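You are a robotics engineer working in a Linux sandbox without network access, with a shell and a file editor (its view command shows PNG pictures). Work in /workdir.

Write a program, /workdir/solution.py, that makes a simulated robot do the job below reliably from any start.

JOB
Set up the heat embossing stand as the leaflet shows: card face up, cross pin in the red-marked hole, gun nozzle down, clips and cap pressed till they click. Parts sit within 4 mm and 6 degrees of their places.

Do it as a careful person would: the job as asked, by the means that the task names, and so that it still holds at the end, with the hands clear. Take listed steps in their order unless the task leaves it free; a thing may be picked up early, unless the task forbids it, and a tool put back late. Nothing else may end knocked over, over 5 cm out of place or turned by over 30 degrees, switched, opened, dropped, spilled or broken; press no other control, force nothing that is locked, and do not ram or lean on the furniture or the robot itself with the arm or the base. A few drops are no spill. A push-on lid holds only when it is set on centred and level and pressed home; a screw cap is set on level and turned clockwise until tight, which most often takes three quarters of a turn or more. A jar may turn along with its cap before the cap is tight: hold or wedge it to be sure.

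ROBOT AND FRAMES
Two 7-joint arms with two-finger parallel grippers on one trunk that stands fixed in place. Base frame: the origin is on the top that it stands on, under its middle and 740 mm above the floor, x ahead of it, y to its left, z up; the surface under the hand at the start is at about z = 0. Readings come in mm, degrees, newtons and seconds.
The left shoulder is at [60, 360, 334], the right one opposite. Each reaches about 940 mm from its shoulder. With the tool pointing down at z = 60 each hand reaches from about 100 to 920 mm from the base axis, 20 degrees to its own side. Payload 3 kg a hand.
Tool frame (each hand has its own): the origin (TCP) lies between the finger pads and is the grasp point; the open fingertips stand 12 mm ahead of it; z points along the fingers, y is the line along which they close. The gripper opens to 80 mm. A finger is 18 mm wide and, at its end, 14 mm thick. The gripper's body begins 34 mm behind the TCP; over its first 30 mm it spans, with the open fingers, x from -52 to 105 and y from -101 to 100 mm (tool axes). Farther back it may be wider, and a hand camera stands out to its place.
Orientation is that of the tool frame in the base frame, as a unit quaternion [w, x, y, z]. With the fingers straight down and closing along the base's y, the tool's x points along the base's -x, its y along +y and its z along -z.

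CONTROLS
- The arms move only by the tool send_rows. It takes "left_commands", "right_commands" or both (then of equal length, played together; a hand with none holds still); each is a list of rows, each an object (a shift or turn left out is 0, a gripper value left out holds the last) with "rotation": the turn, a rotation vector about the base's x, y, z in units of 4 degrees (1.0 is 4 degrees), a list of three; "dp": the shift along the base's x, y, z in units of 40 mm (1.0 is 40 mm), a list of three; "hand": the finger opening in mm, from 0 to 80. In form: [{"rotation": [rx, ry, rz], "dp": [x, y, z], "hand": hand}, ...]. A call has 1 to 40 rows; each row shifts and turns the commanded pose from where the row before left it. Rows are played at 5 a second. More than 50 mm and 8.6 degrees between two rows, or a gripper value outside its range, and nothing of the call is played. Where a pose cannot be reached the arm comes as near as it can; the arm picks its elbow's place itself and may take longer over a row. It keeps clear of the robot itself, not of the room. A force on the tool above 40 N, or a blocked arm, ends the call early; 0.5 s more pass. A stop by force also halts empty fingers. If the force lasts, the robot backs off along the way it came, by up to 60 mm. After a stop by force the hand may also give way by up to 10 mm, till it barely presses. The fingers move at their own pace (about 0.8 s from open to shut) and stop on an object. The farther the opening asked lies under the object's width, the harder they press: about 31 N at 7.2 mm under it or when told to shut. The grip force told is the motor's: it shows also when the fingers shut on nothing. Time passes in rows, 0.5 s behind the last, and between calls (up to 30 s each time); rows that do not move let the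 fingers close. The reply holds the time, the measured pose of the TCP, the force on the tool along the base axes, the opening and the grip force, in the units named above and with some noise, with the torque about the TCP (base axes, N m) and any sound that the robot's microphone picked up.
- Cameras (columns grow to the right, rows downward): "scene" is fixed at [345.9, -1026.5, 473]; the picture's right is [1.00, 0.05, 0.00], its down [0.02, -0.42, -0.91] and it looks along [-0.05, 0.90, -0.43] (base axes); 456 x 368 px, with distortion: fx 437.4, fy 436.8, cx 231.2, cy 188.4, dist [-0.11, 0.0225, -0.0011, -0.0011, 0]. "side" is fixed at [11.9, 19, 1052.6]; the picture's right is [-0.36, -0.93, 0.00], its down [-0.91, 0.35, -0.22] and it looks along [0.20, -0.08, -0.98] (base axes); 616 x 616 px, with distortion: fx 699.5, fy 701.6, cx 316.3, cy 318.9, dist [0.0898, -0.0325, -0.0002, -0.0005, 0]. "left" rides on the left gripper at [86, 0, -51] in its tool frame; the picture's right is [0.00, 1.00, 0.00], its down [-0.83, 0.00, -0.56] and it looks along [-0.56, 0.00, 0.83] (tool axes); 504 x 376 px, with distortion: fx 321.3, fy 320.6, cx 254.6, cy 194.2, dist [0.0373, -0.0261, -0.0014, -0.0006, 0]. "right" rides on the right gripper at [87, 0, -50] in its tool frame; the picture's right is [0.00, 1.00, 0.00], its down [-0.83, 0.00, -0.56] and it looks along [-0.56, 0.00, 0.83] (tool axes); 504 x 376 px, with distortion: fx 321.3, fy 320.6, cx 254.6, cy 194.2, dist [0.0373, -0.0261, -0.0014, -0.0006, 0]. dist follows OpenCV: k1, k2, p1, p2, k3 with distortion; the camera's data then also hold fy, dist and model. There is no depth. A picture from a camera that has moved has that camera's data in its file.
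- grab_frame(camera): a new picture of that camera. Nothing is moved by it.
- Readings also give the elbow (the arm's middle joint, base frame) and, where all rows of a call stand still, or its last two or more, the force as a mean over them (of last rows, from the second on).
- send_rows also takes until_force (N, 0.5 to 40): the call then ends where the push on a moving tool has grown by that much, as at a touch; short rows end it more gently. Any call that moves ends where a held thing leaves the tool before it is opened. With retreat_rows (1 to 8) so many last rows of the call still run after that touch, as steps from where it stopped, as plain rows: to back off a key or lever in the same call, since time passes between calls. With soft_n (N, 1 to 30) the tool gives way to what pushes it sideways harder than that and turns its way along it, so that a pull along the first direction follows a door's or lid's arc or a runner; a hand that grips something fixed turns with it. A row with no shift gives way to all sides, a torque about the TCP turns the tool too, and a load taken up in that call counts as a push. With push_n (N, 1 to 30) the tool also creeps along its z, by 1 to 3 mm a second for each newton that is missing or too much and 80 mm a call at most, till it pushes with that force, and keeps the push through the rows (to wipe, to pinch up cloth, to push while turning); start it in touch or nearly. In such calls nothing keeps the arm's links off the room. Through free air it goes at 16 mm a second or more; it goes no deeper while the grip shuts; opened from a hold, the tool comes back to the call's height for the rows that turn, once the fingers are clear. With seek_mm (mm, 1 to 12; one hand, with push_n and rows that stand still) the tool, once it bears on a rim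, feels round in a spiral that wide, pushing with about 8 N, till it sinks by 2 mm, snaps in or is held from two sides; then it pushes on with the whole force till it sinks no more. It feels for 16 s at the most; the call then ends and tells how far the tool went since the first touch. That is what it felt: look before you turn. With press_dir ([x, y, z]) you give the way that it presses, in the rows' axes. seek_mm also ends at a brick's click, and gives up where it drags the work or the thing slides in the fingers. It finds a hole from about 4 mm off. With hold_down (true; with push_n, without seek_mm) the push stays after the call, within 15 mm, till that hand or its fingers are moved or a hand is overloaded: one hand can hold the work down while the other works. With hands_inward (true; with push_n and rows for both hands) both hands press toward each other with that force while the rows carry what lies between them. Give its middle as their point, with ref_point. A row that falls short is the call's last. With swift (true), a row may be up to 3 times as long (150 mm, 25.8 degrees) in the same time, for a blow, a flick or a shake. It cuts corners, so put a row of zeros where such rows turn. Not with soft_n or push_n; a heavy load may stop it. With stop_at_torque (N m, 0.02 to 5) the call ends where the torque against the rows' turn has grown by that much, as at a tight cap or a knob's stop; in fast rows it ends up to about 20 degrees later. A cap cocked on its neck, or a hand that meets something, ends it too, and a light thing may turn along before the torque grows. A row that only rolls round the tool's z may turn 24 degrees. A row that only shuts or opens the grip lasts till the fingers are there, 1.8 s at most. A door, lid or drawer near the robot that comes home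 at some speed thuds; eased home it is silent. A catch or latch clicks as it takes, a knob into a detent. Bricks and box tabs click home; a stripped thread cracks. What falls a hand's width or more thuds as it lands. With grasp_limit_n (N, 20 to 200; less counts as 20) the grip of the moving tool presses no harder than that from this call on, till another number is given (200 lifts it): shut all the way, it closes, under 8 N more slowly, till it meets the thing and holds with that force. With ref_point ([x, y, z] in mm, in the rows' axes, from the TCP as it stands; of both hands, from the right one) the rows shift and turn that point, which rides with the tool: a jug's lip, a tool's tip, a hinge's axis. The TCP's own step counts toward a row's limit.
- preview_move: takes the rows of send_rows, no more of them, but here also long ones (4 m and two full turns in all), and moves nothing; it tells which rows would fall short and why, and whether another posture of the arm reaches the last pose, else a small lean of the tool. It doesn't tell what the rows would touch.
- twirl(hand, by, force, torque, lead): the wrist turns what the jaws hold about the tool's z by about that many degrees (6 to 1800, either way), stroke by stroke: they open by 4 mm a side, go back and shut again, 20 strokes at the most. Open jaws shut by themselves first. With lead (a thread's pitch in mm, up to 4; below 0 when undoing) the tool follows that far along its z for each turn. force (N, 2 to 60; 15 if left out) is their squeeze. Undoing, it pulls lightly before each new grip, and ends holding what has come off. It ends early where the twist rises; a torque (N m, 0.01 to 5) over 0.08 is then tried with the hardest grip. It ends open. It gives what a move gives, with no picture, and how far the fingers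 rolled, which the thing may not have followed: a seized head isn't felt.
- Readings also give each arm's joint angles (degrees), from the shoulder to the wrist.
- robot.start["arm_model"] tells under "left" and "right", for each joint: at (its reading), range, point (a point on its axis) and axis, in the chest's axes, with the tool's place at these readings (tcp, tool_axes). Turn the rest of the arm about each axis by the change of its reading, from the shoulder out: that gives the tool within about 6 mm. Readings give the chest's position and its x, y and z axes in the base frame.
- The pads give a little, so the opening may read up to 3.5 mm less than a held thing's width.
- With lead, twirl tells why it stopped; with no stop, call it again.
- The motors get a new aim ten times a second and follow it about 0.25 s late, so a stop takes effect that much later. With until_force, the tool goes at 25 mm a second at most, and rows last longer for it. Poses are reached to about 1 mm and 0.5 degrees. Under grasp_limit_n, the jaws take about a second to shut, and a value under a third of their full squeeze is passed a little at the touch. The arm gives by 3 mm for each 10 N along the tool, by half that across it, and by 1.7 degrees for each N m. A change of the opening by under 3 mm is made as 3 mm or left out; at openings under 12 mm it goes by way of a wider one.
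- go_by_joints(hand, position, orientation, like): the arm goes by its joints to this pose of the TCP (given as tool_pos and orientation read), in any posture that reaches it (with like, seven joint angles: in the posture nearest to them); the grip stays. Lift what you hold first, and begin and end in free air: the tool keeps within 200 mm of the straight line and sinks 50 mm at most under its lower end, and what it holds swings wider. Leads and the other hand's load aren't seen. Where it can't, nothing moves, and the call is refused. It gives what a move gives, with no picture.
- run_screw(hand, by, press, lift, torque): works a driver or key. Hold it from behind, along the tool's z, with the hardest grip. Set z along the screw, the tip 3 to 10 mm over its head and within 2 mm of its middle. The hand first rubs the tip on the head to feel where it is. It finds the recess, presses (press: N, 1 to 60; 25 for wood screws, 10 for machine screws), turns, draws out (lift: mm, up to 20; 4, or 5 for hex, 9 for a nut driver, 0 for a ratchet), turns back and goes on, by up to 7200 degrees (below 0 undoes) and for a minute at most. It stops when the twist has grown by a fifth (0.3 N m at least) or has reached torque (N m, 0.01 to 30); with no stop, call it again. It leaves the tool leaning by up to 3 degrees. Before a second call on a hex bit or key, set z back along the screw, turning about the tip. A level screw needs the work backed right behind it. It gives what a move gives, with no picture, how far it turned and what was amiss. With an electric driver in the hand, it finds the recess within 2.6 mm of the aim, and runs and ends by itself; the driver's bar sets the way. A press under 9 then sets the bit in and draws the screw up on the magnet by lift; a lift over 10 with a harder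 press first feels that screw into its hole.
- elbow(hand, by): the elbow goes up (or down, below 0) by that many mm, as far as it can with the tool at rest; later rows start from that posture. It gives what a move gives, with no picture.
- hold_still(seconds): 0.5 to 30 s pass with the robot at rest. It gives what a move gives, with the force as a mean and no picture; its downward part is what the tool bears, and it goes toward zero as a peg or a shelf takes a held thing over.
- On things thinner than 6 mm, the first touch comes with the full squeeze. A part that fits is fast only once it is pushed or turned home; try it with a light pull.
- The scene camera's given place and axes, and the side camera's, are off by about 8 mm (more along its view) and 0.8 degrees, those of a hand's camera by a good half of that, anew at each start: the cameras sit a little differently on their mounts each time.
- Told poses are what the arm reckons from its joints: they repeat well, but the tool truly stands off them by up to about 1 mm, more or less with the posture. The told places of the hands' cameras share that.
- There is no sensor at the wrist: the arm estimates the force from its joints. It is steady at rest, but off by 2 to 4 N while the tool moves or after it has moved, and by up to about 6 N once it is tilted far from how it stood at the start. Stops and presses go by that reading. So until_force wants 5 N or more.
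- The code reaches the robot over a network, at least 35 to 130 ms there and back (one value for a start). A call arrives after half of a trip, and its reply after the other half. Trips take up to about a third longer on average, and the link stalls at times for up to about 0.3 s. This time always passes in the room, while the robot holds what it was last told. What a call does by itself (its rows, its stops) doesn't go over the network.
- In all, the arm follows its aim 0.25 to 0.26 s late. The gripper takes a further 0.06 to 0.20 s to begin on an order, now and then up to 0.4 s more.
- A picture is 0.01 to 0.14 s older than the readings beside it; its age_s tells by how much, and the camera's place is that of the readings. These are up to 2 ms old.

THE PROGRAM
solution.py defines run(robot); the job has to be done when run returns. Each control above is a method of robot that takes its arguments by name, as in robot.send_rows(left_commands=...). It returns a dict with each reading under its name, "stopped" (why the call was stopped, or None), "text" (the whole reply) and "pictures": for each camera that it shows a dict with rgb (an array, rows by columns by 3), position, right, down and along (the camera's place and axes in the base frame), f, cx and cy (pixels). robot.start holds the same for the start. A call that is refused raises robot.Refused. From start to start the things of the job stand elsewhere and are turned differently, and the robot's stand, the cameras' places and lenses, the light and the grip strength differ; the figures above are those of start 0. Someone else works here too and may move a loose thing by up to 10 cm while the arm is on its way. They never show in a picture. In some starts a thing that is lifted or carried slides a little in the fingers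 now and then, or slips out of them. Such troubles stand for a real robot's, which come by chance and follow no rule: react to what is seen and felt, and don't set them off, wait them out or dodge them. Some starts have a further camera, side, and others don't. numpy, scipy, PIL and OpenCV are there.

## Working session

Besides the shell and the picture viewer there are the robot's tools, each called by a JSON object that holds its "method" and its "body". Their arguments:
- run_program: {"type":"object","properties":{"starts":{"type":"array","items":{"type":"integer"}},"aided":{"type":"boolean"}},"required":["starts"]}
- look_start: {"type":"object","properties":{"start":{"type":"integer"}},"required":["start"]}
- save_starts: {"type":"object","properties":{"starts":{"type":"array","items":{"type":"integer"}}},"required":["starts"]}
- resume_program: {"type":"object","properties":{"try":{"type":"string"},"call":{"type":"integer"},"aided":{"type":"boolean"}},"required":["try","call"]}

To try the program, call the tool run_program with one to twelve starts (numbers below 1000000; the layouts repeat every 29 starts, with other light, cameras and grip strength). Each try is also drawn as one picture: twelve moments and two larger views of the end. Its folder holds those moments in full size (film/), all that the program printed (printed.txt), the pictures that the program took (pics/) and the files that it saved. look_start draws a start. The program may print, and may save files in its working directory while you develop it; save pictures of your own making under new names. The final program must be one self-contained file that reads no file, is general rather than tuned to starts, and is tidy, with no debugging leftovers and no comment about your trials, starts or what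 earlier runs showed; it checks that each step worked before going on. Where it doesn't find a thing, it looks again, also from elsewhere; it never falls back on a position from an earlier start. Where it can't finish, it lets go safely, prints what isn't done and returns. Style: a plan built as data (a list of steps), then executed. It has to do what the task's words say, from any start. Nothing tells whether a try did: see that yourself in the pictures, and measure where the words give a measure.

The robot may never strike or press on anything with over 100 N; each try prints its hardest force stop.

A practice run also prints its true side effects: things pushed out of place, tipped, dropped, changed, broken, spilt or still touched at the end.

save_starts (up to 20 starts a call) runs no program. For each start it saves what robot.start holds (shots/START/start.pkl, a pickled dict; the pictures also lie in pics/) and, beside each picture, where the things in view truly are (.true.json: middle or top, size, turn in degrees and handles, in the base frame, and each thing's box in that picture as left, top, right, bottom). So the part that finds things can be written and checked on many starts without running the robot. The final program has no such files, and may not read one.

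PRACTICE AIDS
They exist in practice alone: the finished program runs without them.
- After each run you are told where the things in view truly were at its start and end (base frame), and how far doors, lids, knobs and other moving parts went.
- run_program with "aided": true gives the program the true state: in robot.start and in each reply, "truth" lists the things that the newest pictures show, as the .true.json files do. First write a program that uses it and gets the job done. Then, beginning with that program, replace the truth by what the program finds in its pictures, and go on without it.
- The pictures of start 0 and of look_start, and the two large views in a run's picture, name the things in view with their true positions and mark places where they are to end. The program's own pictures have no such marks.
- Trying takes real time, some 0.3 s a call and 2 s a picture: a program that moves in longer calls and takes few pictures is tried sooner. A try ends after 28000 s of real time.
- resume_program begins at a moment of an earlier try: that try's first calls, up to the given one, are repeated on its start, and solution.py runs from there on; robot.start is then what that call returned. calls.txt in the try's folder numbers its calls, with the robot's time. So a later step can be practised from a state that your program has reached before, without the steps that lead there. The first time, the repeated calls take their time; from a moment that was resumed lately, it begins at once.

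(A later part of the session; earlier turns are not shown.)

```bash
cd /workdir; cat src/c_vision.py src/d_finding.py
```

```text
# ---------------------------------------------------------------- pictures

PAINTS = {"purple": (94, 78, 98), "wood": (136, 117, 88), "black": (49, 46, 47), "slate": (63, 63, 64),
          "steel": (112, 104, 106), "silver": (123, 120, 124), "white": (150, 144, 141),
          "red": (122, 45, 40), "copper": (135, 78, 60), "orange": (145, 88, 48),
          "gold": (150, 118, 62), "teal": (60, 112, 117)}
WARM = ("gold", "copper", "red")


def hues(colours):
    """Two opponent hues and the brightness, all as logarithms."""
    red, green, blue = np.moveaxis(np.log(np.asarray(colours, np.float32) + 8), -1, 0)
    return np.stack([red - green, green - blue, (red + green + blue) / 3], -1)


def likeness(tones, paint):
    """How much tones look like a paint, from 0 to 1; the warm paints must also beat their rivals."""
    def match(name):
        tone = hues(PAINTS[name])
        spread = np.float32([0.09 + 0.16 * np.hypot(*tone[:2])] * 2 + [0.45])
        return 1 / (1 + np.square(np.square((tones - tone) / spread).sum(-1) / 2))

    if paint in WARM:
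        return match(paint) ** 2 / np.max([match(name) for name in (*WARM, "wood")], 0)
    return match(paint)


def lookup(image, pixels):
    pixels = np.asarray(pixels, np.float32)
    return cv2.remap(image, pixels[..., 0], pixels[..., 1], cv2.INTER_LINEAR, borderMode=cv2.BORDER_REPLICATE)


@dataclass(eq=False)
class Mount:
    """How a hand camera truly sits, in the frame that it is told to have."""
    pose: np.ndarray = field(default_factory=lambda: np.eye(4))


class View:
    """One picture of a hand camera."""

    def __init__(self, picture, gap, mount):
        self.image = picture["rgb"].astype(np.float32)
        axes = np.transpose([picture["right"], picture["down"], picture["along"]])
        self.told = frame(Rotation.from_matrix(axes).as_matrix(), picture["position"])
        self.focal = np.array([picture["f"], picture.get("fy", picture["f"])])
        self.centre = np.array([picture["cx"], picture["cy"]])
        self.lens = picture.get("dist", [0] * 5)
        self.tool, self.gap, self.mount = self.told @ inverse(CAMERA), gap, mount
        self.fingers = Body(fingers(gap + 3.5), self.tool)

    @property
    def camera(self):
        return self.told @ self.mount.pose

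    @property
    def eye(self):
        return self.camera[:3, 3]

    def scale(self, point):
        """Pixels for each mm at a point."""
        return self.focal[0] / max(distance(self.eye, point), 80)

    def project(self, points):
        """The pixels of points, and whether they lie within the picture."""
        x, y, depth = np.moveaxis(carry(inverse(self.camera), points), -1, 0)
        x, y = x / np.maximum(depth, 1), y / np.maximum(depth, 1)
        k1, k2, p1, p2, k3 = self.lens
        square = np.minimum(x * x + y * y, 1.5)
        scale = 1 + square * (k1 + square * (k2 + square * k3))
        pixels = np.stack([x * scale + 2 * p1 * x * y + p2 * (square + 2 * x * x),
                           y * scale + 2 * p2 * x * y + p1 * (square + 2 * y * y)], -1) * self.focal + self.centre
        size = np.array(self.image.shape[1::-1])
        return pixels, (depth > 25) & (square < 1.5) & ((pixels > 3) & (pixels < size - 4)).all(-1)

    def sees(self, points, body=None, others=()):
        """Which points are in the picture and hidden neither by their own body nor by others."""
        eye = self.eye
        seen = self.project(points)[1]
        if not seen.any():
            return seen
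        seen &= ~self.fingers.hides(points, eye, 1.0)
        if body:
            seen &= ~body.hides(points, eye, -0.2)
        for other in others:
            ray = unit(other.middle - eye)
            if distance(points - eye, (points - eye) @ ray[:, None] * ray).min() < 1.6 * other.shape.radius:
                seen &= ~other.hides(points, eye, -0.1)
        return seen

    @cached_property
    def tones(self):
        """The hues of the picture, freed of the light that falls on the board and the table."""
        tones = hues(cv2.GaussianBlur(self.image, (0, 0), 0.8))
        purple, wood = hues(PAINTS["purple"]), hues(PAINTS["wood"])
        cast = np.zeros(3)
        for width in (0.2, 0.12):
            masks = [distance(tones[..., :2] - cast[:2], paint[:2]) < width for paint in (purple, wood)]
            light = np.where(masks[0][..., None], tones - purple, tones - wood)
            ground = masks[0] | masks[1]
            if ground.mean() > 0.03:
                cast = np.median(light[ground], 0)
        ground &= tones[..., 2] > cast[2] + purple[2] - 0.6
        small = cv2.resize(np.dstack([light - cast, np.ones(ground.shape)]) * ground[..., None], None,
                           fx=0.125, fy=0.125, interpolation=cv2.INTER_AREA)
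        small = cv2.resize(cv2.GaussianBlur(small, (0, 0), 3), ground.shape[::-1])
        return (tones - cast - small[..., :3] / (small[..., 3:] + 0.03)).astype(np.float32)

    def trace(self, points, tangents):
        """Pixels of edge points, their normals there, and pixels moved for each mm that a point moves."""
        pixels = self.project(points)[0]
        normals = unit(self.project(points + 0.1 * tangents)[0] - pixels)[:, ::-1] * [1, -1]
        across = unit(np.cross(tangents, points - self.eye))
        return pixels, normals, across * dot(self.project(points + 0.1 * across)[0] - pixels, normals)[:, None] * 10

    def edges(self, body, others=()):
        """The points and tangents of the body's edges that show here, and what each counts."""
        points, tangents, outer = body.shape.contour(carry(inverse(body.pose), self.eye))
        points, tangents = carry(body.pose, points), tangents @ body.pose[:3, :3].T
        seen = self.sees(points, body, others)
        return points[seen], tangents[seen], np.where(outer, 1, 0.5)[seen]

    def search(self, pixels, normals, reach):
        """How far along its normal the best edge lies from each pixel, and how clear it is."""
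        steps = np.arange(-reach - 2, reach + 2.01, 0.5)
        line = pixels[:, None] + steps[:, None] * normals[:, None]
        along = normals[:, None, ::-1] * [1, -1]
        profile = sum(lookup(self.image, line + side * along) for side in (-1.2, 0, 1.2)) / 3
        window = (profile[:, 2:] + profile[:, 1:-1] + profile[:, :-2]) / 3
        contrast, steps = distance(window[:, 4:], window[:, :-4]), steps[4:-4]
        peaks = (contrast[:, 1:-1] >= contrast[:, 2:]) & (contrast[:, 1:-1] >= contrast[:, :-2])
        clearness = contrast[:, 1:-1] / np.sqrt(profile[:, 4:-4].mean(-1) + 10)
        index = np.argmax(peaks * np.tanh(clearness / 3) * np.exp(-np.square(steps / reach)), 1)
        rows = np.arange(len(index))
        before, peak, after = (contrast[rows, index + k] for k in range(3))
        vertex = np.clip((before - after) / np.minimum(before - 2 * peak + after, -1e-6), -1, 1) / 4
        return steps[index] + vertex, peaks[rows, index] * np.clip((clearness[rows, index] - 0.5) / 1.5, 0, 1)


# ---------------------------------------------------------------- fitting edges

MODEL_ERROR = 0.35


def levers(points, slopes, pivot):
    """Pixels that edge points move for each mm of shift and each degree of turn about a pivot."""
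    return np.c_[slopes, np.radians(np.cross(points - pivot, slopes))]


def solve(rows, offsets, weights, prior, done, scale):
    """The robust least-squares step; prior holds the inverse spreads, done the way gone so far."""
    step = np.zeros(rows.shape[1])
    stiffness = prior.T @ prior
    for widen in (3, 2, 1.4, 1, 1):
        weighted = rows.T * weights / (1 + np.square((offsets - rows @ step) / (scale * widen)))
        step = np.linalg.solve(weighted @ rows + stiffness, weighted @ offsets - stiffness @ done)
    return step


def fit(body, views, spread, others=(), reach=6, axes=np.eye(3), pivot=None):
    """Move a body onto the edges in the views; spread says how far it may shift and turn."""
    pivot = body.middle if pivot is None else pivot
    prior = np.kron(np.eye(2), axes.T) * (2 / np.array(spread, float))[:, None]
    done = np.zeros(6)
    for span in (reach, reach, reach / 2, 0.7, 0.3):
        columns = []
        for view in views:
            points, tangents, counts = view.edges(body, others)
            if len(points):
                scale = view.scale(body.middle)
                spots, normals, slopes = view.trace(points, tangents)
                offsets, clear = view.search(spots, normals, round(1.6 + span * scale))
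                noise = np.hypot(0.95, MODEL_ERROR * scale)
                columns.append((levers(points, slopes, pivot) / noise, offsets / noise, clear * counts))
        if not columns:
            break
        step = solve(*map(np.concatenate, zip(*columns)), prior, done, 0.5 + span / 5)
        body = body.moved(shift(step[:3]) @ turn(step[3:], pivot))
        pivot, done = pivot + step[:3], done + step
    return body


def paint_share(view, points, paints):
    """How well each point shows its paint."""
    tones, shares = lookup(view.tones, view.project(points)[0][None])[0], np.zeros(len(points))
    for paint in set(paints):
        shares[paints == paint] = likeness(tones[paints == paint], paint)
    return shares


def agreement(body, views, others=()):
    """How well the views bear out the body's edges and its paints, from 0 to 1."""
    edges = expected = 0
    shares, shown = np.zeros((2, len(body.points)))
    skin, paints = body.points, body.shape.skin[1]
    for view in views:
        points, tangents, counts = view.edges(body, others)
        if len(points):
            noise = 1.2 * np.hypot(0.95, MODEL_ERROR * view.scale(body.middle))
            offsets, clear = view.search(*view.trace(points, tangents)[:2], round(noise + 1))
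            edges += counts @ (clear * np.exp(-np.square(offsets / noise)))
            expected += counts.sum()
            seen = view.sees(skin, body, others) & (paints != "")
            if seen.any():
                shares[seen] += paint_share(view, skin[seen], paints[seen])
                shown += seen
    worst = min((shares[paints == paint].sum() + 1.5) / (shown[paints == paint].sum() + 5) for paint in set(paints))
    return edges / (expected + 4) * min(1, worst / 0.3) ** 0.5


# ---------------------------------------------------------------- calibrating the hand cameras

def pad_edges(gap):
    """Edges of the dark finger pads in the tool frame: points, tangents, and directions into the pad."""
    run = np.linspace(0, 1, 8)[:, None]
    found = []
    for side in (1, -1):
        corner = (PAD_CORNER + gap / 2 * Y) * [1, side, 1]
        found += [(corner - (1 + 6 * run) * side * Y, side * Y, -Z), (corner - (1 + 8 * run) * Z, Z, -side * Y)]
    return [np.vstack([np.broadcast_to(edge[k], (8, 3)) for edge in found]) for k in range(3)]


def finger_view(views):
    """A view in which the fingers stay and their changing background is averaged away."""
    view = View.__new__(View)
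    view.__dict__.update(views[0].__dict__)
    view.image = np.median([each.image for each in views], 0).astype(np.float32)
    return view


def find_fingers(view):
    """Shift the camera's mount till the pads lie where the picture shows them."""
    points, _, inward = pad_edges(view.gap)
    brightness = np.log(cv2.GaussianBlur(view.image.mean(-1), (0, 0), 1.2) + 10)
    for step, count in ((1, 20), (0.25, 6)):
        shifts = step * np.array(list(itertools.product(range(-count, count + 1), repeat=3)))
        score = 0
        for point, into in zip(points, inward):
            outside, inside = (lookup(brightness, view.project(
                carry(view.tool, point + side * step * into) - shifts @ view.camera[:3, :3].T)[0].reshape(-1, 2 * count + 1, 2))
                for side in (-1, 1))
            score = score + np.minimum(outside - inside, 0.8).ravel()
        view.mount.pose = view.mount.pose @ shift(shifts[np.argmax(score)])


def calibrate(base, views):
    """Fit the base and the mounts of the cameras together; the finger pads anchor each mount."""
    mounts = list({view.mount: None for view in views})
    pads = [finger_view([view for view in views if view.mount is mount]) for mount in mounts]
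    prior = np.diag([0.01, 0.01, 0.01, 50, 50, 0.01] + ([0.1] * 3 + [2] * 3) * len(mounts))
    done = np.zeros(len(prior))
    for pixels in (10, 7, 5, 3, 2, 2):
        columns = []
        for view in views + pads:
            if view in pads:
                points, tangents, _ = pad_edges(view.gap)
                points, tangents, counts = carry(view.tool, points), tangents @ view.tool[:3, :3].T, 20
            else:
                points, tangents, counts = view.edges(base)
            if len(points):
                spots, normals, slopes = view.trace(points, tangents)
                offsets, clear = view.search(spots, normals, min(pixels, 3) if view in pads else pixels)
                rows = np.zeros((len(points), len(mounts) + 1, 6))
                rows[:, 0] = levers(points, slopes, base.middle) * (view not in pads)
                rows[:, 1 + mounts.index(view.mount)] = -levers(points, slopes, view.eye) @ np.kron(
                    np.eye(2), view.camera[:3, :3])
                columns.append((rows.reshape(len(points), -1), offsets, clear * counts))
        step = solve(*map(np.concatenate, zip(*columns)), prior, done, 0.2 + pixels / 6)
        done += step
        base = base.moved(shift(step[:3]) @ turn(step[3:6], base.middle))
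        for mount, change in zip(mounts, step[6:].reshape(-1, 6)):
            mount.pose = mount.pose @ shift(change[:3]) @ turn(change[3:])
    return base


# ---------------------------------------------------------------- finding things

CELL = 3
FOUND, CONFIRMED, CLEAR = 0.36, 0.42, 0.65
WORKTOP = (np.array([30, -620]), np.array([690, 540]))


def floor_height(floors, points):
    """The height of the table, the board or the base's plate under each point."""
    heights = np.zeros(len(points))
    for floor in floors:
        plate = floor.shape.prisms[0]
        within = (np.abs(carry(inverse(floor.pose), points)[:, :2]) < plate.half[:2]).all(1)
        heights[within] = np.maximum(heights[within], floor.pose[2, 3] + plate.heights[1])
    return heights


def set_on(floors, body):
    points = body.points
    return body.moved(shift(Z * np.max(floor_height(floors, points) - points[:, 2])))


def seen_from_above(views, region, height, paints):
    """Maps of how much the level at this height looks like each paint, and the map's points."""
    x, y = np.meshgrid(*(np.arange(low, high, CELL) for low, high in zip(*region)), indexing="ij")
    points = np.dstack([x, y, np.full(x.shape, height)]).astype(float)
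    maps, total = {paint: np.zeros(x.shape) for paint in paints}, np.full(x.shape, 1e-3)
    for view in views:
        pixels, seen = view.project(points)
        if seen.any():
            seen[seen] = view.sees(points[seen])
            weight, tones = unit(view.eye - points[seen])[:, 2] ** 6, lookup(view.tones, pixels)[seen]
            total[seen] += weight
            for paint in paints:
                maps[paint][seen] += weight * likeness(tones, paint)
    return {paint: np.float32(image / total) for paint, image in maps.items()}, points


def stencil(body):
    """For each paint, a filter that answers to the body's look from above."""
    count = int(np.abs(body.points[:, :2]).max() / CELL) + 4
    x, y = np.meshgrid(*[np.arange(-count, count + 1.0) * CELL] * 2, indexing="ij")
    back = inverse(body.pose)
    below, eye = carry(back, np.c_[x.ravel(), y.ravel(), np.full(x.size, -300)]), carry(back, 1e6 * Z)
    shown = np.full(x.size, "-", object)
    for prism in sorted(body.shape.prisms, key=lambda p: carry(body.pose, p.middle + p.half[2] * Z)[2]):
        shown[prism.hides(below, eye, 0.35 * prism.bevel)] = prism.paint
    shown = shown.reshape(x.shape)
    inside = shown != "-"
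    rim = cv2.dilate(np.uint8(inside), np.ones((7, 7), np.uint8)) > cv2.dilate(np.uint8(inside), None)
    return {paint: np.float32((shown == paint) / inside.sum() - 0.6 * (shown == paint).sum() / inside.sum() * rim / rim.sum())
            for paint in set(shown[inside]) - {None}}


def likely_places(shape, lean, yaws, views, region=WORKTOP, others=(), count=4):
    """The bodies of this shape, leaning so and about at the board's height, that best match by colour."""
    body = Body(shape, turn(lean * Y) @ shift(-shape.middle))
    body = body.moved(shift(Z * (6 - body.points[:, 2].min())))
    widest = max(shape.prisms, key=lambda p: p.half[0] * p.half[1])
    height = max(carry(body.pose, widest.middle + end * widest.half[2] * Z)[2] for end in (1, -1))
    maps, points = seen_from_above(views, region, height, {p.paint for p in shape.prisms} - {None})
    scores = np.array([sum(cv2.filter2D(maps[paint], -1, kernel, borderType=cv2.BORDER_REPLICATE)
                           for paint, kernel in stencil(body.moved(turn(yaw * Z))).items()) for yaw in yaws])
    for other in others:
        gaps = other.gap(points.reshape(-1, 3) * [1, 1, 0] + other.middle * Z)
        scores[:, gaps.reshape(points.shape[:2]) < 8] = -1
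    found = []
    for _ in range(count):
        k, i, j = np.unravel_index(np.argmax(scores), scores.shape)
        found.append(body.moved(shift(points[i, j] * [1, 1, 0]) @ turn(yaws[k] * Z)))
        alike = np.abs((yaws - yaws[k] + 180) % 360 - 180) < 50
        scores[np.ix_(alike, np.abs(np.arange(scores.shape[1]) - i) < 6, np.abs(np.arange(scores.shape[2]) - j) < 6)] = -1
    return found


def best(found):
    """The pair of body and score that scores highest."""
    return max(found, key=lambda each: each[1])


def measure(guess, leans, views, floors, others, reach=6):
    """The best explanation of the views near a guess, resting flat if that will do, and its score."""
    def levelled(body):
        axis = body.pose[:3, 2]
        rest = np.radians(min(leans, key=lambda lean: abs(lean - angle(axis, Z))))
        wanted = np.cos(rest) * Z + np.sin(rest) * unit(axis * [1, 1, 0] + 1e-6 * X)
        return body.moved(turn(swing(axis, wanted), body.middle))

    def rated(body, spread, reach, bonus=0):
        body = fit(body, views, spread, others, reach)
        if set_on(floors, body).middle[2] > body.middle[2] + 0.5:
            body = fit(set_on(floors, body), views, (6, 6, 0.01, 0.01, 0.01, 5), others, 4)
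        return body, agreement(body, views, others) * (1 + bonus)

    views = [view for view in views if view.project(guess.middle)[1]]
    views = sorted(views, key=lambda view: distance(view.eye, guess.middle))[:5]
    free = (8, 8, 8, 15, 15, 15)
    found = [rated(guess, free, reach)]
    flat = set_on(floors, levelled(guess))
    drop = flat.points[:, 2].min() - floor_height(floors, flat.points)
    if drop.max() > 3 and found[0][1] > 0.2:
        downhill = unit((flat.points[drop > 3].mean(0) - flat.middle) * [1, 1, 0])
        for tilt in np.array([0.5, 1]) * min(35, 900 / guess.shape.radius):
            found.append(rated(set_on(floors, flat.moved(turn(tilt * np.cross(Z, downhill), flat.middle))), free, reach))
    level = levelled(best(found)[0])
    found.append(rated(level, (3, 3, 3, 0.01, 0.01, 5), 3, 0.04))
    found.append(rated(set_on(floors, level), (3, 3, 0.01, 0.01, 0.01, 5), 3, 0.08))
    return best(found)


def measure_held(guess, tool, view, others):
    """The best explanation of the view for a body between the fingers; a slide there must show clearly."""
    def rated(body, spread, reach, doubt):
        body = fit(body, [view], spread, others, reach, tool[:3, :3], tool[:3, 3])
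        return body, agreement(body, [view], others) - doubt

    loose = (5, 0.5, 5, 1, 10, 1)
    found = [rated(guess, (1, 0.5, 0.7, 0.7, 2, 0.7), 3, 0), rated(guess, loose, 8, 0.06)]
    if best(found)[1] < CLEAR:
        slid = [rated(guess.moved(tool @ shift([x, 0, z]) @ turn(tip * Y) @ inverse(tool)), loose, 4, 0.12)
                for x in (-6, 0, 6) for z in (-6, 0, 6, 12) for tip in range(-30, 31, 12)]
        found += slid + [rated(best(slid)[0], loose, 2, 0.12)]
    return best(found)[0]


def search(shape, leans, views, floors, others, region=WORKTOP, guesses=()):
    """The best match for a shape near the guesses or anywhere in the region, and its score."""
    found = [(None, 0)] + [measure(guess, leans, views, floors, others, 8) for guess in guesses]
    things = [other for other in others if other not in floors]
    for lean in leans:
        plain = lean % 180 == 0 and all(prism.round for prism in shape.prisms)
        yaws = np.arange(0, 360, 360 if plain else min(15, 500 / shape.radius))
        for guess in likely_places(shape, lean, yaws, views, region, things, 5):
            body, score = measure(set_on(floors, guess), leans, views, floors, others, 8)
            if all(other.gap(body.points).min() > -4 for other in others):
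                found.append((body, score))
    return best(found)
```

```bash
cd /workdir; cat src/e_arm.py src/f_scene.py
```

```text
# ---------------------------------------------------------------- moving an arm

def posture(side, tools):
    """For tool poses, about how an arm with its elbow up stands: its reach and its three wrist joints."""
    shoulder, axis = SHOULDER * [1, side, 1], tools[..., :3, 2]
    flange = wrist = tools[..., :3, 3] - 212 * axis
    for _ in range(4):
        out, reach = unit(wrist - shoulder), distance(wrist, shoulder)
        normal = unit(np.cross(Z, out))
        droop = (np.arccos(np.clip((reach ** 2 + 47600) / (786 * reach), -1, 1)) + 0.21)[..., None]
        forearm = np.cos(droop) * out - np.sin(droop) * np.cross(out, normal)
        back = unit(dot(forearm, axis)[..., None] * axis - forearm + 0.7 * np.cross(normal, axis))
        wrist = flange + 88 * back
    spin = side * np.degrees(np.arctan2(dot(back, tools[..., :3, 1]), dot(back, tools[..., :3, 0])))
    bend = np.degrees(np.arctan2(-dot(forearm, back), dot(forearm, axis)))
    return reach, angle(np.cross(axis, back), normal), bend, (spin + 225) % 360 - 180


def strain(value, easy, limit):
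    """Nothing while a value is easy, rising to one at its limit, and endless beyond."""
    share = np.maximum((value - easy) / (limit - easy), 0)
    return np.where(share > 1, np.inf, share ** 2)


def awkwardness(side, tools):
    reach, roll, bend, spin = posture(side, tools)
    clearance = distance(carry(tools, -110 * Z)[..., :2], SHOULDER[:2] * [1, -side])
    return (2 * strain(clearance, 280, 140) + 2 * strain(reach, 560, 705) + 3 * strain(reach, 380, 250)
            + 2 * strain(roll, 40, 150) + 3 * strain(bend, 25, -24) + strain(np.abs(spin), 0, 156)
            + 2 * strain(angle(tools[..., :3, 2], -Z), 0, 100))


def line(start, end, length=45, degrees=8, twist=0):
    """Poses from start to end in even steps, with so many whole extra turns about the tool's z."""
    bow = swing(start[:3, 2], end[:3, 2])
    roll = turn_between(turn(bow) @ start, end) @ end[:3, 2] + 360 * twist
    count = int(max(distance(start[:3, 3], end[:3, 3]) / length, np.hypot(np.linalg.norm(bow), roll) / degrees)) + 1
    return [frame((turn(share * bow) @ start @ turn(share * roll * Z))[:3, :3],
                  start[:3, 3] + share * (end[:3, 3] - start[:3, 3])) for share in np.arange(1, count + 1) / count]


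def sweep(side, start, end):
    """The line from start to end that keeps the last joint of the wrist within its range."""
    def excursion(poses):
        return np.abs(np.unwrap(posture(side, np.array([start] + poses))[3], period=360)).max()

    return min((line(start, end, twist=twist) for twist in (0, 1, -1)), key=excursion)


def backed(tool, length):
    return tool @ shift(-length * Z)


def near(a, b, length, degrees):
    return distance(a[:3, 3], b[:3, 3]) < length and np.linalg.norm(turn_between(a, b)) < degrees


class Arm:
    """One arm with its hand and camera."""

    def __init__(self, robot, name):
        self.robot, self.name, self.side = robot, name, SIDES[name]
        self.mount, self.load, self.span, self.clicks, self.shunned = Mount(), None, 0, 0, []
        self.parking = frame(DOWN[:3, :3], [560, 360 * self.side, 470])
        self.bias, self.looks = np.zeros(3), 0
        self.read(robot.start)
        self.view(robot.start)

    def read(self, reply):
        w, x, y, z = reply[self.name + "_orientation"]
        self.pose = frame(Rotation.from_quat([x, y, z, w]).as_matrix(), reply[self.name + "_tool_pos"] + self.bias)
        self.gap = reply[self.name + "_finger_gap"]
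        self.elbow, self.joints = np.array(reply[self.name + "_elbow"]), np.array(reply[self.name + "_joint angles"])
        return reply

    def view(self, reply):
        """The reply's picture; its place also shows the bias of the tool's told position."""
        view = View(reply["pictures"][self.name], self.gap, self.mount)
        self.looks += 1
        change = (view.tool[:3, 3] - self.pose[:3, 3]) / self.looks
        self.bias, self.pose = self.bias + change, shift(change) @ self.pose
        return view

    def look(self):
        self.send([{}] * 2)
        return self.view(self.robot.grab_frame(camera=self.name))

    def rows(self, poses):
        return [{"dp": ((b[:3, 3] - a[:3, 3]) / 40).tolist(), "rotation": (turn_between(a, b) / 4).tolist()}
                for a, b in zip([self.pose] + poses, poses)]

    def send(self, rows, **options):
        """Play rows; tell whether the call was stopped."""
        try:
            reply = self.read(self.robot.send_rows(**{self.name + "_commands": rows}, **options))
        except self.robot.Refused as refusal:
            raise Trouble(f"the {self.name} arm refused a move ({refusal})") from refusal
        self.clicks += any(sound in str(reply.get("heard")) for sound in ("snap", "click"))
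        if self.load and self.gap < max(self.span - 6, 1):
            part, self.load = self.load, None
            body = Body(part.kind.shape, self.pose @ part.in_hand)
            part.body, part.lost = body.moved(shift((20 - body.middle[2]) * Z)), True
            raise Trouble(f"the {part.name} has left the fingers")
        return reply["stopped"] is not None

    def reaches(self, poses):
        """Whether the arm can follow these poses from where it is."""
        rows = self.rows(poses[::-len(poses) // 39][::-1])
        try:
            reply = self.robot.preview_move(**{self.name + "_commands": rows})
        except self.robot.Refused:
            return False
        return not any("would fall short" in key for key in reply)

    def follow(self, poses, opening=None):
        """Go through free air."""
        rows = self.rows(poses)
        if opening:
            rows[0]["hand"] = float(opening)
        for first in range(0, len(rows), 40):
            if self.send(rows[first:first + 40]):
                raise Trouble(f"the {self.name} arm was stopped on its way")
        if not near(self.pose, poses[-1], 4, 2) and near(self.pose, poses[-1], 30, 10):
            self.send(self.rows(line(self.pose, poses[-1], 10)) + [{}])
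        if not near(self.pose, poses[-1], 6, 3):
            raise Trouble(f"the {self.name} arm fell short")

    def raise_elbow(self):
        """The elbow swivels aside from move to move; bring it back over the line from shoulder to wrist."""
        shoulder = SHOULDER * [1, self.side, 1]
        if abs((self.elbow - shoulder) @ unit(np.cross(Z, carry(self.pose, -212 * Z) - shoulder))) > 70:
            with suppress(self.robot.Refused):
                self.read(self.robot.elbow(hand=self.name, by=300))

    def untwist(self):
        """At the parking pose, undo the twist that the joints have gathered."""
        if np.abs(self.joints - PARKED_JOINTS).max() > 25:
            with suppress(self.robot.Refused):
                self.read(self.robot.go_by_joints(hand=self.name, position=self.parking[:3, 3].tolist(),
                                                  orientation=[0, 0, 1, 0], like=PARKED_JOINTS))

    def settle(self, pose, tip):
        """Come to rest at a pose close by, as exactly as the arm can at this point of the tool's frame."""
        for within in np.arange(0.4, 0.9, 0.07):
            if near(self.pose @ shift(tip), pose @ shift(tip), within, within):
                return
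            if self.send(self.rows(line(self.pose, pose, 4, 2)) + [{}], until_force=12):
                return

    def feel(self, pose, step=2.0, force=7):
        """Go straight toward a pose till something is touched; tell whether it was."""
        return self.send(self.rows(line(self.pose, pose, max(step, distance(self.pose[:3, 3], pose[:3, 3]) / 39))),
                         until_force=force)

    def wiggle(self, axes):
        """Bear lightly along the third axis and circle a little, so that a part held up on a rim drops in."""
        pressed = shift(2 * axes[:, 2]) @ self.pose
        self.send(self.rows([shift(radius * axes @ [np.cos(phase), np.sin(phase), 0])
                             @ turn(0.6 * radius * np.sin(1.5 * phase) * axes[:, 2], pressed[:3, 3]) @ pressed
                             for radius in (0.7, 1.4) for phase in np.arange(10) * np.pi / 5] + [pressed]),
                  until_force=20)

    def press(self, direction, step=1.0):
        """Push along a direction till a click is heard or the force stops the arm, then ease off."""
        start, clicks = self.pose, self.clicks
        for depth in np.arange(2 * step, 24, 2 * step):
            if self.send([{"dp": (step / 40 * direction).tolist()}] * 2):
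                return
            if self.clicks > clicks:
                break
        lead = depth - (self.pose[:3, 3] - start[:3, 3]) @ direction
        self.send([{"dp": (-lead / 40 * direction).tolist()}, {}])

    def open(self, opening):
        self.load = None
        self.send([{"hand": float(min(opening, 80))}] + [{}] * 2)

    def shut(self, squeeze=200):
        self.send([{"hand": 0.0}] + [{}] * 3, grasp_limit_n=squeeze)

    def aimed(self, point, heading, tilt, length):
        """The tool pose that shows a point in the middle of the picture, from so far."""
        tool = turn(heading * Z) @ turn(tilt * Y) @ DOWN
        return shift(point - carry(tool @ CAMERA, length * Z)) @ tool


# ---------------------------------------------------------------- what is known of the worktop

STEADY = 0.06


@dataclass(eq=False)
class Part:
    """A thing of the kit, where it is (if lost: where it was last), and the pictures taken since it came there."""
    name: str
    kind: Kind
    body: Body = None
    views: list = field(default_factory=list)
    in_hand: np.ndarray = None
    place: "Place" = None
    lost: bool = True
    clicked: bool = False
    sag: float = 0


def redness(points, views, body):
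    """How much redder than green these points of a body show; unseen ones count as faintly red."""
    points = carry(body.pose, points)
    seen = [lookup(view.image, view.project(points)[0][None])[0, view.sees(points, body)] for view in views]
    red, green, _ = np.vstack(seen + [[135, 100, 100]]).sum(0)
    return np.log(red / green)


def patch(x, y, z):
    return np.array(list(itertools.product(x, y, z)), float)


def card_facing(body, views):
    """The card's pose with its copper hexagon toward its -y."""
    half = patch(range(-18, 19), range(-28, -9), [3])
    return max((Body(CARD, body.pose @ turn(spin * Z)) for spin in (0, 180)), key=lambda b: redness(half, views, b))


def red_band(body, views, height):
    return redness(patch([-10], range(-7, 8), np.arange(-2, 3) + height), views, body)


def column_facing(body, views):
    """The column's pose with its red band toward its -x."""
    return max((Body(COLUMN, body.pose @ turn(spin * Z)) for spin in (0, 90, 180, 270)),
               key=lambda b: max(red_band(b, views, height) for height in HOLES))


class Scene:
    """Both arms, the parts, and all else that is in the way."""

    def __init__(self, robot):
        self.arms = [Arm(robot, name) for name in SIDES]
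        self.parts = {name: Part(name, kind) for key, kind in KINDS.items()
                      for name in (["first clip", "second clip"] if key == "clip" else [key])}
        self.base = Part("base", None)
        self.board, self.fixtures, self.walls, self.region = None, [TABLE], list(ROOM), WORKTOP
        self.base_height = None

    def floors(self, part):
        """The level things that this part may rest on."""
        return [self.board, self.base.body] + [each.body for each in self.parts.values()
                                               if each.place and each.kind.shape in (TILE, CARD) and each is not part]

    def loose(self, part):
        """The other parts that lie about."""
        return [each for each in self.parts.values() if not (each.lost or each.place or each is part)]

    def others(self, part=None):
        """The things other than this part that are known to be on the worktop."""
        return [each.body for each in (self.base, *self.parts.values()) if not each.lost and each is not part]

    def things(self, part=None):
        """All on the worktop that this part and the hands must keep off, lost parts at their last places too."""
        return self.fixtures + [each.body for each in (self.base, *self.parts.values())
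                                if each.body and each is not part]

    def obstacles(self, part=None):
        return self.walls + self.things(part)

    def without(self, parts):
        scene = copy(self)
        scene.parts = {name: each for name, each in self.parts.items() if each not in parts}
        return scene

    def find_stand(self, views):
        """Find the board, the base and the leaflet, and calibrate the cameras on the base."""
        yaws = np.arange(-10, 10.1, 1)
        self.board = set_on([], likely_places(BOARD, 0, yaws, views, count=1)[0])
        base = calibrate(search(BASE, [0], views, [self.board], [])[0], views)
        if agreement(base, views) < 0.25:
            raise Trouble("the base was not found")
        self.base.body, self.base.lost, self.base_height = base, False, base.pose[2, 3]
        self.board = fit(self.board, views, (8, 8, 0.01, 0.01, 0.01, 2), [base])
        foot = set_on([], likely_places(LEAFLET_FOOT, 0, yaws, views, count=1)[0])
        self.fixtures.append(self.board)
        self.walls.append(Body(LEAFLET, foot.pose @ turn(-LEAFLET_SLOPE * Y)))
        if foot.middle[0] > base.middle[0]:
            self.region = (WORKTOP[0], np.array([foot.middle[0] + 10, WORKTOP[1][1]]))

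    def find_at_start(self, part, views):
        """Find a part as it is laid out, and note the rest that it lies on."""
        if part.kind.rest is BLOCK:
            corners = self.board.points[:, :2]
            body, score = search(Shape(COLUMN.prisms + BLOCK.prisms), [0], views, [self.board], self.others(part),
                                 (corners.min(0) + 20, corners.max(0) - 20))
            self.note(part, body, score, views)
        if not part.body:
            self.note(part, *search(part.kind.shape, part.kind.leans, views, self.floors(part), self.others(part),
                                    self.region), views)
        if part.body and part.kind.rest:
            pose = part.body.pose
            ahead = pose[:3, 0] if pose[2, 2] > 0.7 else pose[:3, 2]
            self.fixtures.append(Body(part.kind.rest, frame(
                turn(np.degrees(np.arctan2(ahead[1], ahead[0])) * Z)[:3, :3], [*pose[:2, 3], BOARD.bounds[1][2]])))

    def find(self, part, views, region, guesses=()):
        """Find a part however it has come to lie."""
        self.note(part, *search(part.kind.shape, part.kind.lies, views, self.floors(part), self.others(part),
                                region, guesses), views)

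    def note(self, part, body, score, views):
        """Take a match for the part if it is good enough."""
        facing = {CARD: card_facing, COLUMN: column_facing}.get(part.kind.shape, lambda body, views: body)
        if score > FOUND:
            part.body, part.views, part.lost = facing(body, views), list(views), False

    def refine(self, part, view):
        """Measure a resting part anew with a closer view; tell whether it is there."""
        others = self.others(part)
        for views in (part.views + [view], [view]):
            body, _ = measure(part.body, part.kind.lies, views, self.floors(part), others, 5)
            if agreement(body, [view], others) > FOUND:
                part.body, part.views = body, views
                return True
        return False

    def missing(self, view, besides):
        """The other loose parts that this view should show well and does not."""
        found = []
        for part in self.loose(besides):
            if distance(part.body.middle, view.eye) < 300:
                others, points = self.others(part), part.body.points
                if view.sees(points, None, others).mean() > 0.7:
                    if agreement(fit(part.body, [view], [4] * 6, others, 4), [view], others) < FOUND / 2:
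                        found.append(part)
        return found

    def confirm(self, part, views):
        """Measure a part that was set down, and tell whether it shows; it has stayed put unless the views differ."""
        others = self.others(part)
        stayed = fit(part.body, views, (1.5, 1.5, 1, 2, 2, 2), others, 3)
        found = [(stayed, agreement(stayed, views, others))]
        for slide in (0, -7, 7):
            guess = part.body.moved(shift(slide * part.body.pose[:3, 2]))
            moved, _ = measure(guess, part.kind.lies, views, self.floors(part), others, 7)
            found.append((moved, 0.85 * agreement(moved, views, others)))
            if best(found)[1] > CLEAR:
                break
        body, score = best(found)
        if score > CONFIRMED:
            part.body, part.views = body, list(views)
        return score > CONFIRMED

    def displace(self, part, body):
        """Give a part a new pose; what is placed on it goes along."""
        motion, part.body = body.pose @ inverse(part.body.pose), body
        for guest in self.parts.values():
            if guest.place and guest.place.host is part:
                self.displace(guest, guest.body.moved(motion))

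    def take_up_play(self, part, views):
        """Measure how a placed part sits within its play, and how far it sags toward the holder's ring."""
        kind, others = part.kind, self.others(part)
        seats = {sag: Body(kind.shape, part.place.goal @ turn(-sag * Y, 15 * Z)) for sag in kind.sags}
        fits = {sag: fit(seat, views, kind.play, others, 2, pivot=seat.pose[:3, 3]) for sag, seat in seats.items()}
        scores = {sag: agreement(fits[sag], views, others) - STEADY * abs(sag - part.sag) for sag in fits}
        if max(scores.values()) > 0.25:
            part.sag = max(scores, key=scores.get)
            self.displace(part, fits[part.sag])

    def track(self, views):
        """Measure the stand again, so that it is known as these views show it."""
        base = self.base.body.moved(shift((self.base_height - self.base.body.pose[2, 3]) * Z))
        self.displace(self.base, fit(base, views, (1, 1, 0.7, 0.05, 0.05, 0.7), self.others(self.base), 3))
        for part in (self.parts["column"], self.parts["holder"]):
            if part.place:
                self.take_up_play(part, views)

    def follow_load(self, arm):
        arm.load.body = Body(arm.load.kind.shape, arm.pose @ arm.load.in_hand)

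    def measure_load(self, arm, view):
        """Measure how the part sits in the fingers, where it may have slid."""
        self.follow_load(arm)
        part = arm.load
        part.body = measure_held(part.body, arm.pose, view, self.others(part))
        part.in_hand = inverse(arm.pose) @ part.body.pose
```

```bash
cd /workdir; cat src/g_planning.py src/i_plan.py
```

```text
# ---------------------------------------------------------------- planning grips and paths

STAND_OFF = 45
PLAY_TO_TAKE, PLAY_TO_LEAVE = 12, 8
BERTH = 8
HEADROOM = 14
MIDDLE = 370
REGRIP = 6
TIGHT = 20


@dataclass(eq=False)
class Place:
    """Where a part goes: its pose on a host, and from how far it goes there along which of its own axes.

    The hand aims beyond the pose and is content within the slack; it then presses on by the preload, or till
    the part clicks. The leeway says how far off the part may be measured, across its way and along it.
    A part that bears others is never drawn out again.
    """
    host: Part
    pose: np.ndarray
    travel: float = 15
    way: tuple = (0, 0, -1)
    clicks: bool = False
    bears: bool = False
    slack: float = 1.8
    beyond: float = 2
    preload: float = 0
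    stride: float = 1.5
    leeway: tuple = (3.2, 3.2)

    @property
    def goal(self):
        return self.host.body.pose @ self.pose if self.host else self.pose

    @property
    def direction(self):
        return self.goal[:3, :3] @ self.way

    def offset(self, part):
        """How far the part's middle is off, across the way and along it."""
        off = carry(inverse(self.goal), part.body.middle) - part.kind.shape.middle
        return np.linalg.norm(np.cross(off, self.way)), off @ self.way

    def holds(self, part):
        """Whether the part, as last measured, sits here."""
        off = inverse(self.goal) @ part.body.pose
        spin = np.degrees(np.arctan2(off[1, 0], off[0, 0]))
        return (all(np.abs(self.offset(part)) < self.leeway) and angle(off[:3, 2], Z) < 2 + self.leeway[0]
                and np.abs((spin - np.array(part.kind.spins) + 180) % 360 - 180).min() < 5.1)

    def on_way(self, part):
        """Whether the part is somewhere on the last straight stretch to this place."""
        aside, along = self.offset(part)
        return aside < 8 and -self.travel < along < 10


def resting_place(pose):
    return Place(None, pose, way=tuple(-pose[2, :3]))


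@dataclass(eq=False)
class Leg:
    """One grip on a part: the arm, the tool's pose where it takes the part, and where it leaves it."""
    arm: Arm
    taking: np.ndarray
    leaving: np.ndarray
    grip: Grip
    place: Place


def room(tools, points, needs, obstacles, enough=20):
    """For each tool pose, the room to spare round each point that rides on the tool, up to enough."""
    spots = carry(np.reshape(tools, (-1, 4, 4)), points).reshape(-1, 3)
    reach = enough + needs.max()
    gaps = np.full(len(spots), reach, float)
    for body in obstacles:
        close = body.close(spots, reach)
        if len(close):
            gaps[close] = np.minimum(gaps[close], body.gap(spots[close]))
    return gaps.reshape(-1, len(points)) - needs


def crowding(tools, gap, obstacles, weight=1):
    """For each tool pose, a cost for the hand's nearness to obstacles: steep where tight, endless near a touch."""
    points, needs = hand_points(round(gap))
    costs = np.full(len(tools), np.inf)
    likely = np.flatnonzero(room(tools, points[::23], 0.3 * needs[::23], obstacles, 1).min(1) >= 0)
    for some in np.array_split(likely, len(likely) // 100 + 1):
        spare = room(tools[some], points, needs, obstacles, 8)
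        costs[some] = (weight * strain(spare[:, needs > 2].min(1).clip(0), 8, -1)
                       + 8 * np.sqrt(strain((-spare / needs).max(1), 0, 0.7)))
    return costs


def kinship(tools, other):
    """One for tool poses that equal the other, fading within some 20 degrees or 60 mm."""
    return np.exp(-np.square((tools - other) / [0.5, 0.5, 0.5, 60]).sum((-1, -2)))


def stances(scene, part, grips, pose, play, lead, loyalty=0):
    """For each arm and grip, the cost of the best tool pose at the part in this pose, and that tool pose.

    The hand must have room there, on its way off along the fingers, and where it is led in from; it should
    keep a wider berth of loose parts. Loyalty is the rebate for a pose that the hand already stands before.
    """
    spins = np.array([turn(spin * Z) for spin in part.kind.spins])
    tools = pose @ spins @ np.array([grip.pose for grip in grips])[:, None]
    widths = np.array([[grip.width] for grip in grips])
    costs = np.array([awkwardness(arm.side, tools) for arm in scene.arms])
    for cost, arm in zip(costs, scene.arms):
        cost -= loyalty * kinship(tools, backed(arm.pose, -STAND_OFF))
        for failed in arm.shunned:
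            cost += 3 * kinship(tools, failed) + 15 * kinship(tools, failed) ** 25
    around = scene.obstacles(part)
    everything = around + [Body(part.kind.shape, pose)]
    checks = [(tools, play, everything, 1, np.inf),
              (backed(tools, STAND_OFF / 2), play, everything, 0, np.inf),
              (backed(tools, STAND_OFF), play, everything, 0, np.inf),
              (shift(lead) @ tools, play, around, 0.3, np.inf),
              (tools, play + BERTH, [other.body for other in scene.loose(part)], 0, 2.5)]
    for width, (moved, opening, obstacles, weight, most) in itertools.product(np.unique(widths), checks):
        usable = np.isfinite(costs).any(0) & (widths == width)
        costs[:, usable] += np.minimum(crowding(moved[usable], width + opening, obstacles, weight), most)
    return costs.min(2), tools[np.arange(len(tools)), np.argmin(costs, 2)]


def free_places(scene, part):
    """Ways to set a part down on the two emptiest spots of the board."""
    low, high = BOARD.bounds
    spots = carry(scene.board.pose, patch(np.arange(low[0] + 50, high[0] - 40, 15),
                                          np.arange(low[1] + 50, high[1] - 40, 15), [high[2]]))
    things = [body for body in scene.obstacles(part) if body not in (TABLE, scene.board)]
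    space = np.min([body.gap(spots + 8 * Z) for body in things], 0).clip(0, 130)
    space += 0.25 * np.minimum(spots[:, 0], 330) - 0.05 * np.abs(spots[:, 1])
    places = []
    for _ in range(2):
        spot = spots[np.argmax(space)]
        space[distance(spots, spot) < 150] = -np.inf
        for lean in [lean for lean in part.kind.lies + part.kind.tips if lean < 180]:
            for yaw in range(0, 360, 360 if lean == 0 and len(part.kind.spins) > 2 else 45):
                pose = shift(spot) @ turn(yaw * Z) @ turn(lean * Y) @ shift(-part.kind.shape.middle)
                body = set_on([scene.board], Body(part.kind.shape, pose))
                if min(thing.gap(body.points).min() for thing in things) > 10:
                    places.append(resting_place(body.pose))
    return places


def best_leg(scene, part, place, loyalty=0, spares=()):
    """The next grip that brings a part toward its place, by way of free spots if need be; None if there is none."""
    grips = [*part.kind.grips, *spares]

    def leaving(place):
        return stances(scene, part, grips, place.goal, PLAY_TO_LEAVE, -place.travel * place.direction)

    def joint(a, b):
        return a[0] + b[0] + [grip.cost for grip in grips]

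    start, end = stances(scene, part, grips, part.body.pose, PLAY_TO_TAKE, 20 * Z, loyalty), leaving(place)
    options = [(joint(start, end), end, place)]
    if options[0][0].min() > REGRIP + start[0].min():
        spots = {spot: leaving(spot) for spot in free_places(scene, part)}
        last = {spot: joint(there, end).min() + REGRIP for spot, there in spots.items()}
        for spot, there in spots.items():
            rest = min([last[spot]] + [joint(there, spots[other]).min() + REGRIP + last[other] for other in spots])
            options.append((joint(start, there) + rest, there, spot))
    costs, there, place_next = min(options, key=lambda option: option[0].min())
    if costs.min() > TIGHT and part.kind.spares and not spares:
        return best_leg(scene, part, place, loyalty, part.kind.spares)
    if np.isinf(costs.min()):
        return None
    index = np.unravel_index(np.argmin(costs), costs.shape)
    return Leg(scene.arms[index[0]], start[1][index], there[1][index], grips[index[1]], place_next)


def upright(tool):
    return turn(swing(tool[:3, 2], -Z), tool[:3, 3]) @ tool


def through(poses, length=45):
    return [pose for a, b in zip(poses, poses[1:]) for pose in line(a, b, length)]


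def crossing(side, start, end, pull, erect):
    """Poses from start to end, pulled toward the middle of the worktop and with the hand erect if asked."""
    poses = sweep(side, start, end)
    if erect:
        poses = line(start, upright(start)) + sweep(side, upright(start), upright(end)) + line(upright(end), end)
    shares = pull * np.sin(np.pi * np.arange(1, len(poses) + 1) / len(poses))
    return [shift(share * (MIDDLE - carry(pose, -110 * Z)[0]) * X) @ pose for share, pose in zip(shares, poses)]


def routes(scene, arm, start, end, gap, part=None, in_hand=None):
    """Paths up, across and down, each as low as the things on the way allow, the straighter ones first."""
    hand = points, needs = hand_points(round(gap))
    if part:
        load = carry(in_hand, part.kind.shape.skin[0])
        points, needs = np.vstack([points, load]), np.r_[needs, [3] * len(load)]
    obstacles, things = scene.obstacles(part), scene.things(part)
    direct = line(start, end, 8, 3)
    if len(direct) < 4 and room(direct, points, needs, obstacles).min() >= 0:
        yield line(start, end)
    least = min(0, room([start, end], *hand, obstacles).min()) - 1.5
    for erect, pull in itertools.product((False, True), (0, 0.5, 1)):
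        for height in np.arange(min(start[2, 3], end[2, 3]), 500, 20):
            up, over = (shift(max(height - pose[2, 3], 0) * Z) @ pose for pose in (start, end))
            across = [up] + crossing(arm.side, up, over, pull, erect)
            if room(across, points, needs, things).min() < HEADROOM:
                continue
            probes = through(across, 16)
            if (room(probes, points, needs, things).min() >= HEADROOM
                    and room(probes, points, needs, scene.walls).min() >= least):
                if room(line(start, up, 8) + line(over, end, 8), *hand, obstacles).min() >= least:
                    yield through([start] + across + [end])
                break


# ---------------------------------------------------------------- the job

TRIES = 8


@dataclass
class Step:
    text: str
    part: Part
    place: Place


def ring_colours(base, views):
    """The powder that belongs in each ring."""
    band = tube(37.5, 21.8, 21.8).outline(0, 4)[0]

    def share(ring, powder):
        points = carry(base.pose, band + [*ring, 0])
        return sum(paint_share(view, points, np.full(len(points), powder)) @ view.sees(points) for view in views)

    return max(itertools.permutations(POWDERS), key=lambda order: sum(map(share, RINGS, order)))


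def hanging(hole):
    """The gun's pose on the base once its weight has taken up the play of column, holder and ring."""
    column = shift([*SOCKET, PLATE]) @ turn(-1.8 * Y, 15 * Z)
    holder = column @ shift((hole + 2.5) * Z) @ turn(-1.8 * Y, 16 * Z)
    return holder @ shift([0.8 - HOLDER_REACH, 0, 15.8]) @ turn(-1.1 * Y) @ shift(-44 * Z)


def make_plan(scene, views):
    """The steps of the leaflet, in its order."""
    parts, base = scene.parts, scene.base
    column, holder = parts["column"], parts["holder"]
    if column.lost:
        raise Trouble("the column was not found")
    hole = max(HOLES, key=lambda height: red_band(column.body, column.views, height))
    return [
        Step("lay the tile in its seat", parts["tile"], Place(base, shift([*SEAT, PLATE]), 12)),
        Step("lay the card face up on the tile", parts["card"], Place(base, shift([*SEAT, PLATE + 8]), 12, slack=5.5)),
        *(Step(f"press the {name} on its stud", parts[name], Place(base, shift([*stud, 25]), 13, clicks=True, slack=5))
          for name, stud in zip(("first clip", "second clip"), STUDS)),
        *(Step(f"stand the {powder} pot in its ring", parts[powder + " pot"], Place(base, shift([*ring, PLATE]), 14))
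          for powder, ring in zip(ring_colours(base.body, views), RINGS)),
        Step("stand the column in its socket", column, Place(base, shift([*SOCKET, PLATE]), 35, leeway=(6, 3.5))),
        Step("push the pin through the red-marked hole", parts["pin"],
             Place(column, shift([0, -33, hole]) @ turn(-90 * X), 62, (0, 0, 1), bears=True, beyond=0.6, stride=2,
                   leeway=(8, 2.6))),
        Step("lower the holder down the column onto the pin", holder,
             Place(column, shift([0, 0, hole + 2.5]), 72, leeway=(6, 4))),
        Step("press the cap on the column", parts["cap"],
             Place(column, shift([0, 0, 150]), 14, clicks=True, slack=5, leeway=(6, 3.5))),
        Step("hang the gun nozzle down in the holder's ring", parts["gun"],
             Place(base, hanging(hole), 52, slack=10, beyond=1, preload=3, leeway=(7, 5)))]


def perform(scene, step):
    """Work on a step till a picture shows the part in its place and, where it should, it has clicked."""
    part, place = step.part, step.place
    doubtful = False
    for _ in range(TRIES):
        try:
            if part.lost:
                relocate(scene, part, place)
            elif doubtful:
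                look_closer(scene, part)
            doubtful = False
            if not place.holds(part):
                move(scene, part, place)
            elif place.clicks and not part.clicked:
                press_home(scene, part, place)
            if place.holds(part) and (part.clicked or not place.clicks):
                part.place = place
        except Trouble as trouble:
            print(f"Trying again, as {trouble}.")
            doubtful = True
        if part.place:
            if part.kind.play:
                scene.take_up_play(part, part.views)
            return
    raise Trouble(f"the {part.name} could not be brought to its place")


def execute(scene, plan):
    """Do the steps in their order, look the result over, and redo what has come undone."""
    for _ in range(2 * len(plan)):
        if all(step.part.place for step in plan):
            inspect(scene)
        undone = [step for step in plan if not step.part.place]
        if not undone:
            return
        perform(scene, undone[0])
    raise Trouble("parts keep leaving their places")


def run(robot):
    scene, plan = Scene(robot), []
    try:
        plan = make_plan(scene, survey(scene))
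        execute(scene, plan)
        print("The stand is set up.")
    except Trouble as trouble:
        print(f"Stopping, as {trouble}.")
        print("Not done:", "; ".join(step.text for step in plan if not step.part.place) or "everything")
    for arm in scene.arms:
        try:
            park(scene, arm)
        except Trouble as trouble:
            print(f"Not parked, as {trouble}.")
```

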